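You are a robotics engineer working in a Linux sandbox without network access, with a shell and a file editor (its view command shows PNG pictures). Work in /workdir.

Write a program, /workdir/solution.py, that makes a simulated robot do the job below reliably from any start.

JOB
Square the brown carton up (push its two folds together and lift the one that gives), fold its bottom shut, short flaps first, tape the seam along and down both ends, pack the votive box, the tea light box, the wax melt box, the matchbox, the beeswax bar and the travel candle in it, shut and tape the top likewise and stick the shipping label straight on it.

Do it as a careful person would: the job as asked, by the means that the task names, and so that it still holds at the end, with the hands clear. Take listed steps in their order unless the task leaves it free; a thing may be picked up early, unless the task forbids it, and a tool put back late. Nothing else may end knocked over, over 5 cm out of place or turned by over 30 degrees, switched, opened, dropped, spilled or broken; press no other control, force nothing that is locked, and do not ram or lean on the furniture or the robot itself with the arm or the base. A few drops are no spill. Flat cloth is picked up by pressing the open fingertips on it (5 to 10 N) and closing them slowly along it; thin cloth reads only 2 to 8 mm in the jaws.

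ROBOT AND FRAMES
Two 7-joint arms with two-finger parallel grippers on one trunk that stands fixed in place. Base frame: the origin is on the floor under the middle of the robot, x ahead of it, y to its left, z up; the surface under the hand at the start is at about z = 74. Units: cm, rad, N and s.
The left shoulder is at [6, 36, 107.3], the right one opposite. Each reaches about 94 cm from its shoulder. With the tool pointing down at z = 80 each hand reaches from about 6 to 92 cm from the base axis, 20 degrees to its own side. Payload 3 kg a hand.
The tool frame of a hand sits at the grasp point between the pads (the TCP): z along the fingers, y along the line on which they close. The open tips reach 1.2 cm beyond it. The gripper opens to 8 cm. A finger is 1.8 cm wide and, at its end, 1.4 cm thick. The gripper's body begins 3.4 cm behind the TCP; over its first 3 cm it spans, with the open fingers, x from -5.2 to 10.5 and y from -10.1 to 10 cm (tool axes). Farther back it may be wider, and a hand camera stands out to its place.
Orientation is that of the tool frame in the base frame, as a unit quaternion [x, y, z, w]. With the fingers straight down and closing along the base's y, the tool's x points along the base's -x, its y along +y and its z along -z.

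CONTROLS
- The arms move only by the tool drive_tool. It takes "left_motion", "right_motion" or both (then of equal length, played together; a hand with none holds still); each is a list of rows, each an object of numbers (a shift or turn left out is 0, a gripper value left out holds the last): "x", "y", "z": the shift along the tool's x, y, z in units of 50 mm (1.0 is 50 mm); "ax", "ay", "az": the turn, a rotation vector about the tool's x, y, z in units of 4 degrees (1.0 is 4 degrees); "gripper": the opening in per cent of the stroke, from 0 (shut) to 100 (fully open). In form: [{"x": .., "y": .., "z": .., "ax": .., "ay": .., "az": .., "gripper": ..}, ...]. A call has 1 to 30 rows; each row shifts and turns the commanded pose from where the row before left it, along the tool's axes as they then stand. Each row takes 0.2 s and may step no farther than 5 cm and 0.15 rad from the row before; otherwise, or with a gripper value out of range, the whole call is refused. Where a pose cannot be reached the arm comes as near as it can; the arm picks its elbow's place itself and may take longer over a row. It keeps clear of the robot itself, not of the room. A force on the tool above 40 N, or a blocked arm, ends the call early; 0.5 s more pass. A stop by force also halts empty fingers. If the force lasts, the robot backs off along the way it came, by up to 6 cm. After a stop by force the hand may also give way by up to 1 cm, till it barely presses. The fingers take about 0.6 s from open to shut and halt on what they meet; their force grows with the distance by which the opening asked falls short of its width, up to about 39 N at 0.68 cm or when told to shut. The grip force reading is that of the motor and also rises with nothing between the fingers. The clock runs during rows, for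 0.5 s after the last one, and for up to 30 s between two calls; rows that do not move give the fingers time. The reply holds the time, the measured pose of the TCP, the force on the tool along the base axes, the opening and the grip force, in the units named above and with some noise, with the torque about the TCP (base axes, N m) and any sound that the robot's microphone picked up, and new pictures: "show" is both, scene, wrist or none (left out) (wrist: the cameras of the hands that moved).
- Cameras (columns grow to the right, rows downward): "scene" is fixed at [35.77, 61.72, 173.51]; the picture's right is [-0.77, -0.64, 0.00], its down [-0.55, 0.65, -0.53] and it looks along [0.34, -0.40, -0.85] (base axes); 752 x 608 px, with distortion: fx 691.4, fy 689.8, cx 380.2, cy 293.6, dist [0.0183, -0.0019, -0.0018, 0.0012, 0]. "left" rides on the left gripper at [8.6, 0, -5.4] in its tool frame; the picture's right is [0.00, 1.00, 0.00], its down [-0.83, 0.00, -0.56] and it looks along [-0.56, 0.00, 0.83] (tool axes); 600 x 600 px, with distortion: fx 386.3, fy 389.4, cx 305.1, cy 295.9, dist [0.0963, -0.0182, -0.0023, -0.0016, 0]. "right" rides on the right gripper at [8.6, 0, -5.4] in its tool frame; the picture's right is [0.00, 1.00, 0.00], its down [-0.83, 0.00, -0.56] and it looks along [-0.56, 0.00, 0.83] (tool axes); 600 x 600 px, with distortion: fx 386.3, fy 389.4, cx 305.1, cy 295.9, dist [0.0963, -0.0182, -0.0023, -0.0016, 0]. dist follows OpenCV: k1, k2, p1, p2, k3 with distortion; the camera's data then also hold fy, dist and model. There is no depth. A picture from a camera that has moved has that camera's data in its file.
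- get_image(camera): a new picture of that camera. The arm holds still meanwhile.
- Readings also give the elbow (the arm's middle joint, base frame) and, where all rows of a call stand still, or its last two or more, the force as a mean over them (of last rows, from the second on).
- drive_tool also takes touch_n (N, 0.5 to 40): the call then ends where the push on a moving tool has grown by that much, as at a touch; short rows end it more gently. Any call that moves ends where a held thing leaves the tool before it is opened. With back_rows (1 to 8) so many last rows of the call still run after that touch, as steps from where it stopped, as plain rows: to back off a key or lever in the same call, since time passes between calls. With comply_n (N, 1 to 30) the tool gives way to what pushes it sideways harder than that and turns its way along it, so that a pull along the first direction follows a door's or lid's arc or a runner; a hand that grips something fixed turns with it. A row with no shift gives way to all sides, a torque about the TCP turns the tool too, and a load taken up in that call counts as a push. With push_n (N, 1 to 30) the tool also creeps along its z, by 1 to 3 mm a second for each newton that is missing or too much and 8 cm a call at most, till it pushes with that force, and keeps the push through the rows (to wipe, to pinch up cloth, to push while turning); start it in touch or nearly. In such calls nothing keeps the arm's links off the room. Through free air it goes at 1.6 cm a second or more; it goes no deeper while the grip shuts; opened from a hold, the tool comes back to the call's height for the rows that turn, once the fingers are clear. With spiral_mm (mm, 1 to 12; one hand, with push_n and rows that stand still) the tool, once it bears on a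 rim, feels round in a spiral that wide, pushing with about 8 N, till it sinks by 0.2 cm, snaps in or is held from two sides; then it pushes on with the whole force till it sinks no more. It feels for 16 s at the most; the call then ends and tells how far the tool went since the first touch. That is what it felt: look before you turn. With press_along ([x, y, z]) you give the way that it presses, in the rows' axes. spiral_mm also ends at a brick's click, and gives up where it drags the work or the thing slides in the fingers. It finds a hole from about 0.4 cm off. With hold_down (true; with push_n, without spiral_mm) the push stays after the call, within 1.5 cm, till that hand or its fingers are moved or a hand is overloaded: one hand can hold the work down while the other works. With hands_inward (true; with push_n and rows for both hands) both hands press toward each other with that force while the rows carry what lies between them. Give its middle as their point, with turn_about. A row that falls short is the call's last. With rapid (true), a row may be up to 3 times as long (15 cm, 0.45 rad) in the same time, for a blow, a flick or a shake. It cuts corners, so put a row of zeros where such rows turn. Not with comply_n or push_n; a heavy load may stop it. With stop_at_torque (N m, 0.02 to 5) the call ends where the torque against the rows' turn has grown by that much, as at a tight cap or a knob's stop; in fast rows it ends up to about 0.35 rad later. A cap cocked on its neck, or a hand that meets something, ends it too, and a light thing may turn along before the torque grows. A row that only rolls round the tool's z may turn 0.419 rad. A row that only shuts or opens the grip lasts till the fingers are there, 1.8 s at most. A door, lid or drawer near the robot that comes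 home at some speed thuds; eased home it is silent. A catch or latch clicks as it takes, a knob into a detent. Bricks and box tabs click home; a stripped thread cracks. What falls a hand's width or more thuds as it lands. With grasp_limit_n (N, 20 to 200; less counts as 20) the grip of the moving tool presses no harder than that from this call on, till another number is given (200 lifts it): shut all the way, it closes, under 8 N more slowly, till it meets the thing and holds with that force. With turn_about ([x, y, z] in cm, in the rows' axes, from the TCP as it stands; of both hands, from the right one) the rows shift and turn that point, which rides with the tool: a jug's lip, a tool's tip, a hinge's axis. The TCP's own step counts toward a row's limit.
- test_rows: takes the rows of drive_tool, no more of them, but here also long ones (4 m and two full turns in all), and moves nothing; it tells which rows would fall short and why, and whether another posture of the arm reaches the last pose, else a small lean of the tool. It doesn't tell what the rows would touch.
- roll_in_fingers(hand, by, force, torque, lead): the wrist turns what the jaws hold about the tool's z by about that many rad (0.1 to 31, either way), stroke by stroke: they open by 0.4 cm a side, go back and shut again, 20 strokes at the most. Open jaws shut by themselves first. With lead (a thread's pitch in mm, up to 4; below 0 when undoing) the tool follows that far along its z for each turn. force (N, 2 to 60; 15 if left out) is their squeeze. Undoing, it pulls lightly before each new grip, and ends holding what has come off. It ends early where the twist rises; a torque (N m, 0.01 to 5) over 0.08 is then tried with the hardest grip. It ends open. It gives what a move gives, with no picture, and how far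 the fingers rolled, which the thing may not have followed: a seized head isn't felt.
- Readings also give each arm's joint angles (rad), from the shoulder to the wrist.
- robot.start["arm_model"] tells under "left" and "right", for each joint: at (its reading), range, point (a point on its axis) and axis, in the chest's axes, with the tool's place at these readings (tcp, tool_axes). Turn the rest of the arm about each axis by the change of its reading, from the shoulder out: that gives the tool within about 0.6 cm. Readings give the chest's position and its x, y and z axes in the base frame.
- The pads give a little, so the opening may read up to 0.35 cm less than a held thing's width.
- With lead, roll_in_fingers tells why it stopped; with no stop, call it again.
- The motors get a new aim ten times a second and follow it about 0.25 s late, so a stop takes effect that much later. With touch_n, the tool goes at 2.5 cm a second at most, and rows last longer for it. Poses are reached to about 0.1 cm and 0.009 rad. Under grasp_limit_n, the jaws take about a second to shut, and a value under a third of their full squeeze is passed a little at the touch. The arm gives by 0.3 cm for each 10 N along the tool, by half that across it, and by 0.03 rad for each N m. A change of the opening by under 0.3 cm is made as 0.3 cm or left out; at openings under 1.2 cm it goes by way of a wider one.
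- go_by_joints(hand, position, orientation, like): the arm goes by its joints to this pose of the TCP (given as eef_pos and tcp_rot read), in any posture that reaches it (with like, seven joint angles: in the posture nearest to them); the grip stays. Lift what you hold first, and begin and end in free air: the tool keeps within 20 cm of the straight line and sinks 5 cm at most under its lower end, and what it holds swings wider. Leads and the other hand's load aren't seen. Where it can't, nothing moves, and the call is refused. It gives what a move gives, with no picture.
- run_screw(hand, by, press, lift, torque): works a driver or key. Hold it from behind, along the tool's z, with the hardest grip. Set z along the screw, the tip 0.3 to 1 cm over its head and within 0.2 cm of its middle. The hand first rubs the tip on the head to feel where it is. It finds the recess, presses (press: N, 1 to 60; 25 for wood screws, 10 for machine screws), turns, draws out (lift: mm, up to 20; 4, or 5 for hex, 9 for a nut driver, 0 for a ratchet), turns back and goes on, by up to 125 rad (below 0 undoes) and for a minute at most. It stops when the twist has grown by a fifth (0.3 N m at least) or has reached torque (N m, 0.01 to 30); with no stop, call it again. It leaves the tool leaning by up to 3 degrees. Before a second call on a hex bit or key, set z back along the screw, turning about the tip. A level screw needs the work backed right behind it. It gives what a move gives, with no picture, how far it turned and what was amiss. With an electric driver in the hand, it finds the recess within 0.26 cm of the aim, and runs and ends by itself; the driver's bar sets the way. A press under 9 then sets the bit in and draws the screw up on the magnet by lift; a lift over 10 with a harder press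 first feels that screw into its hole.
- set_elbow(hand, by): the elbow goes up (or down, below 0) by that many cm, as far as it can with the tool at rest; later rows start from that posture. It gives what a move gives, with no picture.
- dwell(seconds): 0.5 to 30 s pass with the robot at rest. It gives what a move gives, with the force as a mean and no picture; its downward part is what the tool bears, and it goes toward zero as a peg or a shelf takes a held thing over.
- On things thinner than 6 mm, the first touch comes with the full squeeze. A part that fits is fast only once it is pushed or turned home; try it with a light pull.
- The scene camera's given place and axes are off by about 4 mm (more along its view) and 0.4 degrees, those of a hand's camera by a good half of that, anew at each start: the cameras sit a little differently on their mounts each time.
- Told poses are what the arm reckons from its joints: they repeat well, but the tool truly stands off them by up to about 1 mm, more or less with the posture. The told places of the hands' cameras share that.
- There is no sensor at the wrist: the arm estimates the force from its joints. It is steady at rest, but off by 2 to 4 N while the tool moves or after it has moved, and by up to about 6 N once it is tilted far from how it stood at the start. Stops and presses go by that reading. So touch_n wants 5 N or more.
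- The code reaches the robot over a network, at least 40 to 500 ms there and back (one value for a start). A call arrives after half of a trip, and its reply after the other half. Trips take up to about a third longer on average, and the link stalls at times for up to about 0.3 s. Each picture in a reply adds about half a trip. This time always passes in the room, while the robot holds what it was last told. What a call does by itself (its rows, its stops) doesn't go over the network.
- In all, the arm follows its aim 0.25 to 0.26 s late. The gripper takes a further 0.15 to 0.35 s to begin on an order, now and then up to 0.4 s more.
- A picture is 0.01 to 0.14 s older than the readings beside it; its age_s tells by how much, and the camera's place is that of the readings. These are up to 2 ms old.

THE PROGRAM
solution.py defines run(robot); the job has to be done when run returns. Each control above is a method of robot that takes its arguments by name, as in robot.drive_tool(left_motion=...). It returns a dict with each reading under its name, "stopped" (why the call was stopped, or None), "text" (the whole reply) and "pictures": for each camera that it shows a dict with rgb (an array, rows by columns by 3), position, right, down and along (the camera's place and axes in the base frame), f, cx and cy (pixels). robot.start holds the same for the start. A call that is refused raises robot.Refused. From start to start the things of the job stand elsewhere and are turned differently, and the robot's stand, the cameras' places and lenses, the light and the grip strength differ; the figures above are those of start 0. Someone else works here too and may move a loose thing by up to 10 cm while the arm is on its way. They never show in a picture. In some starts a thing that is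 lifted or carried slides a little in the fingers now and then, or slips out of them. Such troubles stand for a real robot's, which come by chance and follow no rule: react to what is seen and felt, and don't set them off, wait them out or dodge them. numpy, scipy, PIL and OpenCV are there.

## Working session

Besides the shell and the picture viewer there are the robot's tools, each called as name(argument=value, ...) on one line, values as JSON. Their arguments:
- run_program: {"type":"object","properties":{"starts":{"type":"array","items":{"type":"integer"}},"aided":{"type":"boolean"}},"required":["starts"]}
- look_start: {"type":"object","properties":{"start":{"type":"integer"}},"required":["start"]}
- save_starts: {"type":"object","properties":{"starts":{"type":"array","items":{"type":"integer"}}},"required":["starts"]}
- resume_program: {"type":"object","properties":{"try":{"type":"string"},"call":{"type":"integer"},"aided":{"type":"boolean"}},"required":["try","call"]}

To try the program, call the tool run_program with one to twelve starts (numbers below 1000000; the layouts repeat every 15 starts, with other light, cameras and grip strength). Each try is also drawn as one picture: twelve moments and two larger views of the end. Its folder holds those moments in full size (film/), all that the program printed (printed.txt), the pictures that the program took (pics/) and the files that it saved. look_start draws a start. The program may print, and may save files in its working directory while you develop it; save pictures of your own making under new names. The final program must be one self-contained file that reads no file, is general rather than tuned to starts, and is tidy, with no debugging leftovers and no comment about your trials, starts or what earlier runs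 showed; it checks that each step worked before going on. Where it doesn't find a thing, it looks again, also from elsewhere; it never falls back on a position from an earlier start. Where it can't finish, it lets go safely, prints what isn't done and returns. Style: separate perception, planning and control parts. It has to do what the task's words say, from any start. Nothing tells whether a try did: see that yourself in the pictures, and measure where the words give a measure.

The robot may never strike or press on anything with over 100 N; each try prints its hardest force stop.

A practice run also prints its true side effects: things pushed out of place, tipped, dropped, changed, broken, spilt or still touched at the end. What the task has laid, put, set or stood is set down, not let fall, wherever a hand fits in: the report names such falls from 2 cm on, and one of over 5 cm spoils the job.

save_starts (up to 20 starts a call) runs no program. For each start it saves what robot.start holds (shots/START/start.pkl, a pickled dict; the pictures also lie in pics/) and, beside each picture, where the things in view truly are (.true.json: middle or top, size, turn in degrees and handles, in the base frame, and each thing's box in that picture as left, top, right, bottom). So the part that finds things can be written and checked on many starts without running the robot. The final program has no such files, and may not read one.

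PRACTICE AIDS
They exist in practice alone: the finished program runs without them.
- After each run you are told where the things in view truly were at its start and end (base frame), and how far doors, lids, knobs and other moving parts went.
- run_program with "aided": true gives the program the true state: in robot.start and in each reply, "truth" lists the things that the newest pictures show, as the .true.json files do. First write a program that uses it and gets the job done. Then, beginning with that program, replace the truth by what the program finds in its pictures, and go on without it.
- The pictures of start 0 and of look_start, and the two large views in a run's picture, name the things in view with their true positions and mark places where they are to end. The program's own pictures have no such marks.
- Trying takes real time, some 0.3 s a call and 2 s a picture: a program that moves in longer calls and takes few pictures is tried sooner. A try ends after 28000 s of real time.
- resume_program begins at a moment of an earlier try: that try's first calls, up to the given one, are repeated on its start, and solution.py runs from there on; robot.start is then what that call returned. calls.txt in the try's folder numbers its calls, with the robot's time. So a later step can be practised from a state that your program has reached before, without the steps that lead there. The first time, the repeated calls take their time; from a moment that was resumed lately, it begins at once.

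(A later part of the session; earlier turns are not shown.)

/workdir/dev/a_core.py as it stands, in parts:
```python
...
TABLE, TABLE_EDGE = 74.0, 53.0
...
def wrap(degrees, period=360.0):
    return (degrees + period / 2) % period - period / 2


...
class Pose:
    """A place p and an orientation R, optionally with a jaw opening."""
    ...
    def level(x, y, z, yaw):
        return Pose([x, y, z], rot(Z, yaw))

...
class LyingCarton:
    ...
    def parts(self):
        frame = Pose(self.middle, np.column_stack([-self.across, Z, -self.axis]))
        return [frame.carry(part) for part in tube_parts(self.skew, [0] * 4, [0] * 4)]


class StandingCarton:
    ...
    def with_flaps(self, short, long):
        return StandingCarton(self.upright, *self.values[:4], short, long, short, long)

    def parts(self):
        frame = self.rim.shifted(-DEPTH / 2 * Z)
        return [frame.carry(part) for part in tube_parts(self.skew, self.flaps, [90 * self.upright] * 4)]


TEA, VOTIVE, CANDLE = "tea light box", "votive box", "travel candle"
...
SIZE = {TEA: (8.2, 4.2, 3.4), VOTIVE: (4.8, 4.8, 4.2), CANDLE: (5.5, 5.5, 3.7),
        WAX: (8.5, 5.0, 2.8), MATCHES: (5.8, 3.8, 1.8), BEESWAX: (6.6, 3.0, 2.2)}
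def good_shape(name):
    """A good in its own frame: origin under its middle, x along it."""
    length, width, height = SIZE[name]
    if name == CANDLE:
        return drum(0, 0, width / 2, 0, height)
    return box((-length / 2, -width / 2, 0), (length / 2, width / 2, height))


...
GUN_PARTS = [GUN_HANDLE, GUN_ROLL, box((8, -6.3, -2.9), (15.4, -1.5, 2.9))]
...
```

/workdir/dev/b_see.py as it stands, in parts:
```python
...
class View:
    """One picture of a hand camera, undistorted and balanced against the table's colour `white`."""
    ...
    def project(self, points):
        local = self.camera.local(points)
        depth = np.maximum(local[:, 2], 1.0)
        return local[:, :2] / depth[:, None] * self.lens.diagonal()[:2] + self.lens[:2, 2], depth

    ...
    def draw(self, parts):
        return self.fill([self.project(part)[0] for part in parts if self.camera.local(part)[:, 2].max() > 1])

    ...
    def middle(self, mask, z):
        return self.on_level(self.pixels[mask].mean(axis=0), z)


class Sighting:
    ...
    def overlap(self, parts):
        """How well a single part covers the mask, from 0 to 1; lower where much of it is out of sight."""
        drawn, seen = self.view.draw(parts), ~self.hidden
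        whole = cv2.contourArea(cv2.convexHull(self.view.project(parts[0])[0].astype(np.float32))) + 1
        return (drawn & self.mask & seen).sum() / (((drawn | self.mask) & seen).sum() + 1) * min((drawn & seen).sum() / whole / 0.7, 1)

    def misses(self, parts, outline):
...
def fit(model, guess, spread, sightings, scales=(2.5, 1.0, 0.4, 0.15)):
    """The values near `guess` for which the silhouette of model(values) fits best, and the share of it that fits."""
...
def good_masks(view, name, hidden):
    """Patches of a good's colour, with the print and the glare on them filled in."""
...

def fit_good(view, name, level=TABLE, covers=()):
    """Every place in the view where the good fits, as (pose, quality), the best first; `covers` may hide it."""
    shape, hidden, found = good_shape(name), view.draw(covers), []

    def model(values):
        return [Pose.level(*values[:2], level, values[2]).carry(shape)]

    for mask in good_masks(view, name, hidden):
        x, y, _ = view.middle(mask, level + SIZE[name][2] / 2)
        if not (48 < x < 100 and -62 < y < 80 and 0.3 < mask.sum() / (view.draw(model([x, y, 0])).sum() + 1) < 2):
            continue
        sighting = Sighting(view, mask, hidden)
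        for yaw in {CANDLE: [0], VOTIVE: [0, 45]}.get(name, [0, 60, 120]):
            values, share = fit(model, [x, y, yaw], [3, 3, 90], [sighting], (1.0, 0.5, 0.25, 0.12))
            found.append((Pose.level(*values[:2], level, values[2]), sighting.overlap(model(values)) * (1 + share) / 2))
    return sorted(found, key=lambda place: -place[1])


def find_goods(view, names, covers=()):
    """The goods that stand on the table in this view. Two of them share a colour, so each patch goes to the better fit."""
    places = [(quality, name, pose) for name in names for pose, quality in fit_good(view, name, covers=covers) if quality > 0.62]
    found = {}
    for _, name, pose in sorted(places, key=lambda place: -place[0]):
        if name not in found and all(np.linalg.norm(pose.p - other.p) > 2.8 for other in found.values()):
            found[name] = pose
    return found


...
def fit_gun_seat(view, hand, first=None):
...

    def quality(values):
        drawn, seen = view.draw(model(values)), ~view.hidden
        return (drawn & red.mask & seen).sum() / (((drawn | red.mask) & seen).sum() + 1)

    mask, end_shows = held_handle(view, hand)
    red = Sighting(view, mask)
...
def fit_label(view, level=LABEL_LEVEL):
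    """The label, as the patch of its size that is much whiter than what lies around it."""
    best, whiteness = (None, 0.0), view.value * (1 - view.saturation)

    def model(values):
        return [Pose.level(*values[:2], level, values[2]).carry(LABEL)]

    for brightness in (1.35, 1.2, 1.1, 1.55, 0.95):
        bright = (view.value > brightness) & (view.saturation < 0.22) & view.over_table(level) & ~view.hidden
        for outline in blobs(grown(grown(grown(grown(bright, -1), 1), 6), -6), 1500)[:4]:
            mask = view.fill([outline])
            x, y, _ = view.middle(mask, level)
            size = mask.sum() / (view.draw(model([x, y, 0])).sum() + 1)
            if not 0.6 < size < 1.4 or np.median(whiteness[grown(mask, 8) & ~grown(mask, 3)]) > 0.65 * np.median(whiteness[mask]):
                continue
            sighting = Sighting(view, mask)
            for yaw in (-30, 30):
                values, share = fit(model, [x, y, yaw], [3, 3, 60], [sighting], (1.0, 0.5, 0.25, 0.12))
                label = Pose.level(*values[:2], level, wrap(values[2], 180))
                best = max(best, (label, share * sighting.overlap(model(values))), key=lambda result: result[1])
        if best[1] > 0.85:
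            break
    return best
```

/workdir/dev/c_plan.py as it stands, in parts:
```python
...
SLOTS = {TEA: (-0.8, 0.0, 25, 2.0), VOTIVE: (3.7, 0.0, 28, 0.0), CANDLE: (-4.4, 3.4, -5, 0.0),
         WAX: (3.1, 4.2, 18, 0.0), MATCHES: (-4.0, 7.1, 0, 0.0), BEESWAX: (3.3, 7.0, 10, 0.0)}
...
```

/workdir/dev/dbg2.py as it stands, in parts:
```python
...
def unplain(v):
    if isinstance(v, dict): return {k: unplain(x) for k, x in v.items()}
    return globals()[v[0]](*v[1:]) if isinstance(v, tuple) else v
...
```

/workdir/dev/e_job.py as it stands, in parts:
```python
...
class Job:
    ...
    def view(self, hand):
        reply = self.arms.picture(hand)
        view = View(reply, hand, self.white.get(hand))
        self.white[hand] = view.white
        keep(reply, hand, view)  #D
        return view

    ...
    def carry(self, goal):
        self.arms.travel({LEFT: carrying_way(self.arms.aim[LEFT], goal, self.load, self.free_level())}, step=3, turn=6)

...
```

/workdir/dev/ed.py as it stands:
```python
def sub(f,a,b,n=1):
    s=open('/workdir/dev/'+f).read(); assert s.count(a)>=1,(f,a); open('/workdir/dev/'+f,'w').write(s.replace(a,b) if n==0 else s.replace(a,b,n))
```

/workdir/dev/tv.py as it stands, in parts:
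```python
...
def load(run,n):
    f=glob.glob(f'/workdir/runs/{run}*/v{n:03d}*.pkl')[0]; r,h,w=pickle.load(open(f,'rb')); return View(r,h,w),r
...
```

```bash
cd /workdir/dev; cp b_see.py /tmp/b_see_old.py; cat > /tmp/p.py <<'E'
from ed import sub
sub('b_see.py','''        """How well a single part covers the mask, from 0 to 1; lower where much of it is out of sight."""
        drawn, seen = self.view.draw(parts), ~self.hidden
        whole = cv2.contourArea(cv2.convexHull(self.view.project(parts[0])[0].astype(np.float32))) + 1
        return (drawn & self.mask & seen).sum() / (((drawn | self.mask) & seen).sum() + 1) * min((drawn & seen).sum() / whole / 0.7, 1)
''','''        """How well the parts cover the mask where both can be seen, from 0 to 1."""
        drawn, seen = self.view.draw(parts), ~self.hidden
        return (drawn & self.mask & seen).sum() / (((drawn | self.mask) & seen).sum() + 1)

    def in_sight(self, part):
        """1 where most of the part can be seen, and less where less of it can."""
        whole = cv2.contourArea(cv2.convexHull(self.view.project(part)[0].astype(np.float32))) + 1
        return min((self.view.draw([part]) & ~self.hidden).sum() / whole / 0.7, 1)
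''')
sub('b_see.py','''def fit_good(view, name, level=TABLE, covers=()):
    """Every place in the view where the good fits, as (pose, quality), the best first; `covers` may hide it."""
    shape, hidden, found = good_shape(name), view.draw(covers), []

    def model(values):
        return [Pose.level(*values[:2], level, values[2]).carry(shape)]

    for mask in good_masks(view, name, hidden):
        x, y, _ = view.middle(mask, level + SIZE[name][2] / 2)
''','''def fit_good(view, name, covers=()):
    """The best fit of the good to each patch of its colour, as (pose, quality); `covers` may hide it."""
    shape, hidden, found = good_shape(name), view.draw(covers), []

    def model(values):
        return [Pose.level(*values[:2], TABLE, values[2]).carry(shape)]

    for mask in good_masks(view, name, hidden):
        x, y, _ = view.middle(mask, TABLE + SIZE[name][2] / 2)
''')
sub('b_see.py','''        for yaw in {CANDLE: [0], VOTIVE: [0, 45]}.get(name, [0, 60, 120]):
            values, share = fit(model, [x, y, yaw], [3, 3, 90], [sighting], (1.0, 0.5, 0.25, 0.12))
            found.append((Pose.level(*values[:2], level, values[2]), sighting.overlap(model(values)) * (1 + share) / 2))
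    return sorted(found, key=lambda place: -place[1])
''','''        fits = [fit(model, [x, y, yaw], [3, 3, 90], [sighting], (1.0, 0.5, 0.25, 0.12))
                for yaw in {CANDLE: [0], VOTIVE: [0, 45]}.get(name, [0, 60, 120])]
        quality, x, y, yaw = max((sighting.overlap(model(values)) * (1 + share) / 2, *values) for values, share in fits)
        found.append((Pose.level(x, y, TABLE, yaw), quality * sighting.in_sight(*model([x, y, yaw]))))
    return found
''')
sub('b_see.py','fit_good(view, name, covers=covers)','fit_good(view, name, covers)')
sub('b_see.py','''                best = max(best, (label, share * sighting.overlap(model(values))), key=lambda result: result[1])''','''                quality = share * sighting.overlap(model(values)) * sighting.in_sight(*model(values))
                best = max(best, (label, quality), key=lambda result: result[1])''')
sub('b_see.py','''    def quality(values):
        drawn, seen = view.draw(model(values)), ~view.hidden
        return (drawn & red.mask & seen).sum() / (((drawn | red.mask) & seen).sum() + 1)

''','''    def quality(values):
        return red.overlap(model(values))

''')
E
cp /tmp/p.py p_.py; ./rp p_.py; cp /tmp/b_see_old.py b_old.py
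cat > t_goods.py <<'E'
import pickle,glob,sys,re
import b_see, b_old
from dbg2 import unplain
from c_plan import *
k=int(sys.argv[1]); runs=sorted(glob.glob('/workdir/runs/09[56]_start*'))[k::2]
tot={'old':[0,0,0],'new':[0,0,0]}
for run in runs:
    st={pickle.load(open(f,'rb')):int(re.findall(r'what(\d+)',f)[0]) for f in sorted(glob.glob(run+'/what*.pkl'),key=lambda f:-int(re.findall(r'what(\d+)',f)[0]))}
    for f in sorted(glob.glob(run+'/v*l.pkl')):
        n=int(f[-8:-5])
        covers=[]
        if n<=st.get('square the carton up',0): s0=st['lay the goods out']
        elif st.get('pack the goods',9999)+16<n<st.get('shut and tape the top',9999): s0=st['pack the goods']
        else: continue
        S=unplain(pickle.load(open(f'{run}/state{s0}.pkl','rb')))
        covers=[S['gun'].carry(p) for p in GUN_PARTS]+(S['carton'].with_flaps(0,-58).parts() if isinstance(S['carton'],StandingCarton) else [])
        r,h,w=pickle.load(open(f,'rb'))
        if r['left_gripper_width']<7.8 or r['left_eef_pos'][2]>98: continue
        T=r['truth']; T={t['name']:t for t in (T['things'] if isinstance(T,dict) else T)}
        names=[m for m in SLOTS if m in T and T[m]['centre'][1]>12 and abs(T[m]['centre'][2]-74-SIZE[m][2]/2)<0.2]
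        if not names: continue
        for tag,mod in (('old',b_old),('new',b_see)):
            found=mod.find_goods(mod.View(r,h,w),names,covers)
            for m,p in found.items():
                e=np.linalg.norm((p.p-T[m]['centre'])[:2]); a=0 if m==CANDLE else abs(wrap(p.yaw-T[m]['yaw'],90 if m==VOTIVE else 180))
                bad=e>1.2 or a>15; tot[tag][int(bad)]+=1
                if bad: print(run[-11:],n,tag,m,round(e,1),round(a),flush=True)
            tot[tag][2]+=len(names)-len(found)
print(tot)
E
(timeout 560 ./rp t_goods.py 0 > /tmp/g0 2>&1 &) ; timeout 560 ./rp t_goods.py 1 > /tmp/g1 2>&1; sleep 10; cat /tmp/g0 /tmp/g1
```

```text
Traceback (most recent call last):
  File "/workdir/dev/t_goods.py", line 12, in <module>
    if n<=st.get('square the carton up',0): s0=st['lay the goods out']
                                               ~~^^^^^^^^^^^^^^^^^^^^^
KeyError: 'lay the goods out'
Traceback (most recent call last):
  File "/workdir/dev/t_goods.py", line 12, in <module>
    if n<=st.get('square the carton up',0): s0=st['lay the goods out']
                                               ~~^^^^^^^^^^^^^^^^^^^^^
KeyError: 'lay the goods out'
```

```bash
cd /workdir/dev; for k in 59 62 63; do echo == $k; sed -E 's/C[0-9]+ [0-9,-]+ s(8[6-9]|2); //g; s/(tea|vot|tra|wax|mat|bee|gun)-?0\.[0-5]; //g' ../runs/096_start$k/log.txt | grep -v -E '^\[[0-9]+\] (find|lay|stand|put|turn|get|pack): *$' | cut -c1-1100; done
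```

```text
== 59

[0] find: end 57.5; 
[50] square: drag [-6.  1.]; C88 64,-6,-4 s43; sunk0.28; sunk0.80; slid-0.1,-0.1; C114 63,-8,-5 s80; 
[114] stand: C118 63,-8,-5 s80; ~C136 63,8,0 s80; 
[136] shut: C140 63,8,0 s80; 12.5,-5.2T-0.0F-1 12.4,-5.2T-0.5F-2r |touch; 12.0,-4.9T-1.0F-3 11.9,-4.1T-0.9F-4r 11.1,2.0T-0.0F-3rr |top; c0.0 10.3,0.9T0.1F-3 10.0,0.9T0.1F-3 9.2,0.8T0.1F-4 5.0,0.6T0.0F-3 -10.2,1.1T-0.1F4srrrrrrr |near; -13.6,1.1T0.1F-2 -13.6,-0.5T-0.0F-3 -12.5,-0.8T0.0F-3r P0 P2 -12.5,-5.1T0.3F-2r |cut; -12.4,-5.2T0.4F-3 -12.4,-5.1T0.4F-3 -12.5,-5.2T0.5F-4s 
FAILED@232 the tape does not hold the flaps ;  L[50.2,21.2,113.9]F[-1,0,0]w8.0 R[50.2,-7.8,113.9]F[0,0,2]w8.0; 12.8,-5.1T0.2F-3 12.7,-5.1T-0.0F-3 12.6,-5.1T-0.4F-4r |touch; 11.9,-4.9T-0.9F-4 11.9,-4.1T-0.8F-4r 11.0,2.0T0.2F-5rr |top; c0.1 10.3,1.0T0.0F-3 10.0,0.8T0.2F-2 9.2,0.7T0.1F-1 4.8,0.7T0.3F3r -10.3,1.0T0.2F-0rrrrr |near; -13.6,1.2T0.2F-2 -13.7,-0.4T0.3F-1 -12.0,-1.0T0.2F-3r P-2 P3 -12.0,-5.0T0.2F-2r |cut; -12.0,-5.2T0.5F-3 -12.0,-5.2T0.4F-3 -12.1,-5.2T0.5F-5s 
[321] pack: !388 set_down<pack_good<pack: stopped in row 11 (left hand): the arm was blocked (forearm on something outside); the commanded pose is now the measured one; 
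[494] shut: ~!544 take_gun<pick_gun: stopped in row 10 (right hand): the force on the tool passed its limit at 40 N (the readings are from after the stop); the command; 
FAILED@544 stopped in row 10 (right hand): the force on the tool passed its limit start_tape:2185 pick_gun:2163 take_gun:1619 move:1208;  L[59.7,7.6,86.3]F[-2,4,8]w8.0 R[69.7,-30.8,78.1]F[0,0,2]w6.0; renew; 12.7,-5.2T0.1F-2 12.4,-5.3T-0.2F-2 12.4,-5.2T-0.5F-2 |touch; 11.7,-4.8T-1.0F-3r 11.6,-4.1T-0.8F-4r 10.8,2.0T0.1F-3rr |top; c-0.0 10.4,0.9T0.2F2 10.2,0.9T0.0F6 9.3,0.9T-0.1F6 4.9,0.9T0.3F7r -9.9,1.1T-0.5F10rrrrr |near; -13.5,0.9T0.2F-2 -13.6,-0.7T0.2F-2 -12.4,-1.1T0.1F-3r P2 P3 -12.4,-4.9T0.3F-2r |cut; -12.4,-5.2T0.6F-3 -12.3,-5.2T0.5F-3 -12.5,-5.2T0.4F-3s ~
[608] stick: label F[-6,-1,22]w8.0 F[3,-1,15]w0.1; 
[644] get: ~label off [0.8 0.2 0. ] -0.1; 
== 62

[0] find: gun e-0.1,0.5,1 q0.79; end 67.0; 
[12] square: drag [-10.   3.]; C@25 q0.91 60.9,8.9,13,3 e-0.5,0.1,-0,1; C@49 q0.99 63.7,-2.7,13,43 e-0.7,0.0,-0,1; sunk0.29; sunk0.78; slid-0.1,0.0; C@74 q0.89 64.2,-5.2,13,81 e-0.6,-0.2,0,1; 
[74] stand: C@78 q0.92 64.3,-5.2,13,81 e-0.5,-0.2,0,0; C@95 q0.91 61.8,8.9,0,78,-2,-2,2,-2 e-0.5,0.1,0 th79 ; 
[95] shut: C@99 q0.92 61.8,8.9,-0,78,-2,-2,3,-2 e-0.5,0.1,-0 th79 ; C@113 q0.74 61.2,8.9,-4,86,79,-2,78,-1 e-0.5,-0.0,0 th87 ; |touch; 12.5,-5.0T-1.4F-4r 12.5,-4.1T-1.4F-4 11.4,2.0T-0.2F-4rr |top; c-0.1 10.3,1.2T-0.1F6 10.0,1.2T-0.3F5 9.2,1.2T-0.2F6r 4.9,1.2T-0.1F6r -10.2,1.1T-0.4F8rrrrrr |near; -13.6,1.1T0.0F-1 -13.7,-0.6T0.0F-1 -12.1,-1.1T0.1F-3r P1 P8 -12.1,-5.0T0.2F0r |cut; -12.0,-5.2T0.4F-3 -12.0,-5.2T0.3F-3 -12.1,-5.2T0.4F-2s C@190 q0.74 62.2,8.0,-7,86,87,88,90,84 e-0.6,0.0,-1 th88 ; 
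[192] turn: C@196 q0.72 62.1,8.0,-7,86,87,88,88,84 e-0.7,-0.0,-1 th88 ; C@216 q0.84 60.5,8.9,0,91,-4,-2,4,-1 e-0.7,0.0,0 th88 ; 
[216] pack: C@220 q0.84 60.5,8.8,0,91,-3,-2,6,-1 e-0.7,-0.1,0 th88 ; 
[380] shut: ~12.8,-5.1T-0.1F-2 12.8,-5.2T-0.4F-2 12.7,-5.2T-0.9F-3r |touch; 12.3,-4.9T-1.4F-3sr 12.2,-4.1T-1.4F-5 11.1,2.0T-0.2F-2rr |top; c-0.1 10.3,1.4T0.0F8 10.0,1.4T-0.0F5 9.2,1.4T-0.1F6 5.0,1.4T0.0F7r -10.2,1.0T-0.6F7rrrrrr |near; -13.6,1.0T-0.0F-1 -13.7,-0.6T-0.0F0 -12.2,-1.2T0.1F-2r P4 P6 -12.2,-4.9T0.1F0r |cut; -12.2,-5.2T0.3F-2 -12.2,-5.1T0.4F-4 -12.3,-5.1T0.6F-3s ~C@484 q0.99 59.2,8.3,-3,92,81,81,90,84 e-0.9,0.1,0 th88 ; 
[484] stick: C@488 q0.96 59.3,8.3,-2,93,81,81,90,85 e-0.8,0.1,1 th88 ; !502 set_jaw<take_label<pick_label<put_label_on: stopped in row 1 (right hand): the force on the tool passed its limit at 40 N (the readings are from after the stop); the commande; label F[-3,3,3]w8.0 F[-4,0,1]w0.0; renew; 
[522] get: ~C@530 q0.84 59.4,8.4,-3,93,82,80,90,84 e-0.8,0.3,-0 th88 ; label off [-0.2 -0.3  0. ] 0.5; 
== 63

[0] find: end 57.5; 
[34] square: drag [-2.  3.]; C73 67,-12,8 s44; sunk0.05; sunk0.25; sunk0.63; slid1.9,-0.0; C100 67,-12,8 s80; 
[100] stand: C104 67,-12,8 s80; C122 63,8,0 s79; 
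[122] shut: C126 63,8,-0 s79; 12.8,-5.2T-0.4F-4 12.7,-5.2T-0.8F-5 |touch; 11.6,-5.0T-1.2F-5r 11.6,-4.1T-1.1F-5 11.4,1.9T-0.3F-5r |top; c-0.2 10.2,1.1T-0.3F3r 10.0,1.1T-0.4F4 9.3,1.1T-0.3F3r 4.8,1.1T-0.1F3r -10.3,1.1T-0.4F3rrrrrr |near; -13.6,1.1T-0.2F-5 -13.7,-0.4T-0.1F-4 -12.1,-1.0T-0.0F-5r P1 P2 -12.1,-4.9T-0.1F-5r |cut; -12.1,-5.3T0.1F-4r -12.0,-5.1T0.1F-4 -12.1,-5.2T0.1F-5s slide-0.4,-11q0.9; 
[220] turn: C@244 q0.85 62.5,7.9,0,91,-3,-1,4,-0 e-0.5,-0.1,0 th89 ; 
[244] pack: C@248 q0.87 62.5,7.9,0,91,-2,-1,4,0 e-0.5,-0.1,0 th89 ; 
[425] shut: ~slide1.1,3q1.0; 12.6,-5.2T-0.3F-5 12.6,-5.2T-0.7F-5 |touch; 11.5,-4.9T-1.0F-6 10.9,-4.7T-1.2F-6w2.4 10.2,-4.4T-1.1F-5w2.4 10.2,-3.9T-1.2F-6w2.4 11.3,1.9T-0.7F-2 
FAILED@493 no tape was laid on the far wall start_tape:2190;  L[60.0,7.4,85.9]F[-6,3,25]w8.0 R[74.0,4.2,103.9]F[0,-2,-2]w2.2; slide0.9,5q1.0; slide0.8,2q1.0; 13.7,-5.2T-0.3F-5rs 12.7,-5.2T-0.4F-5r |touch; 11.8,-4.8T-1.0F-5 11.8,-3.9T-1.1F-5r 11.5,1.9T-0.3F-5r |top; c-0.0 10.4,1.2T-0.2F3r 10.1,1.2T-0.2F3 9.4,1.2T-0.2F4 5.0,1.2T-0.1F5r -10.1,1.0T-0.7F6rrrrrr |near; -13.5,0.9T-0.2F-6 -13.5,-0.5T-0.2F-3 -12.2,-1.0T-0.2F-4r P-0 P4 -12.2,-4.9T-0.1F-4r |cut; -12.1,-5.1T0.1F-6 -12.1,-5.0T0.1F-6 -12.3,-5.2T0.4F-6s !550 return_gun<put_gun_back: stopped in row 8 (right hand): the held thing left the tool; the commanded pose is now the measured one; 
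FAILED@550 stopped in row 8 (right hand): the held thing left the tool; the comma put_gun_back:2177 return_gun:1628 travel:1220;  L[61.5,13.2,85.9]F[3,-3,22]w8.0 R[73.3,-28.8,92.4]F[-2,-2,0]w0.0; 
FAILED@550 the gun has slipped out of the fingers put_gun_back:2177;  L[61.5,13.2,85.9]F[3,-3,22]w8.0 R[73.3,-28.8,92.4]F[-2,-2,0]w0.0; ~
[562] stick: C@566 q0.94 60.6,6.9,-6,90,84,89,90,84 e-0.5,-0.0,-0 th89 ; label F[-7,0,23]w8.0 F[7,-2,12]w0.1; 
[598] get: ~C@606 q0.99 60.5,6.9,-6,91,84,85,90,85 e-0.5,-0.0,-0 th89 ; label off [0.2 0.  0. ] -0.3; 
[608] put: stray 85,-18,-44 n9; stray 82,-26,-8 n3; 
```

```bash
cd /workdir/dev; sed -i "s/s0=st\['lay the goods out'\]/s0=st['square the carton up']/" t_goods.py; (timeout 560 ./rp t_goods.py 0 > /tmp/g0 2>&1 &) ; timeout 560 ./rp t_goods.py 1 > /tmp/g1 2>&1; sleep 15; cat /tmp/g0 /tmp/g1
```

```text
095_start47 243 new wax melt box 2.7 87
096_start55 365 old beeswax bar 1.4 3
096_start55 365 new beeswax bar 1.4 3
{'old': [178, 1, 177], 'new': [177, 2, 177]}
095_start41 241 old tea light box 3.0 2
095_start41 241 new tea light box 3.0 2
096_start56 309 old beeswax bar 46.0 87
096_start62 240 new wax melt box 2.3 89
096_start64 339 old beeswax bar 1.3 3
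096_start64 339 new beeswax bar 1.3 3
096_start64 360 old beeswax bar 2.7 89
096_start64 368 old beeswax bar 2.6 89
096_start64 375 old beeswax bar 2.6 89
096_start64 383 old beeswax bar 2.6 90
096_start64 391 old beeswax bar 2.6 90
096_start64 399 old beeswax bar 2.6 90
{'old': [158, 9, 185], 'new': [157, 3, 192]}
```

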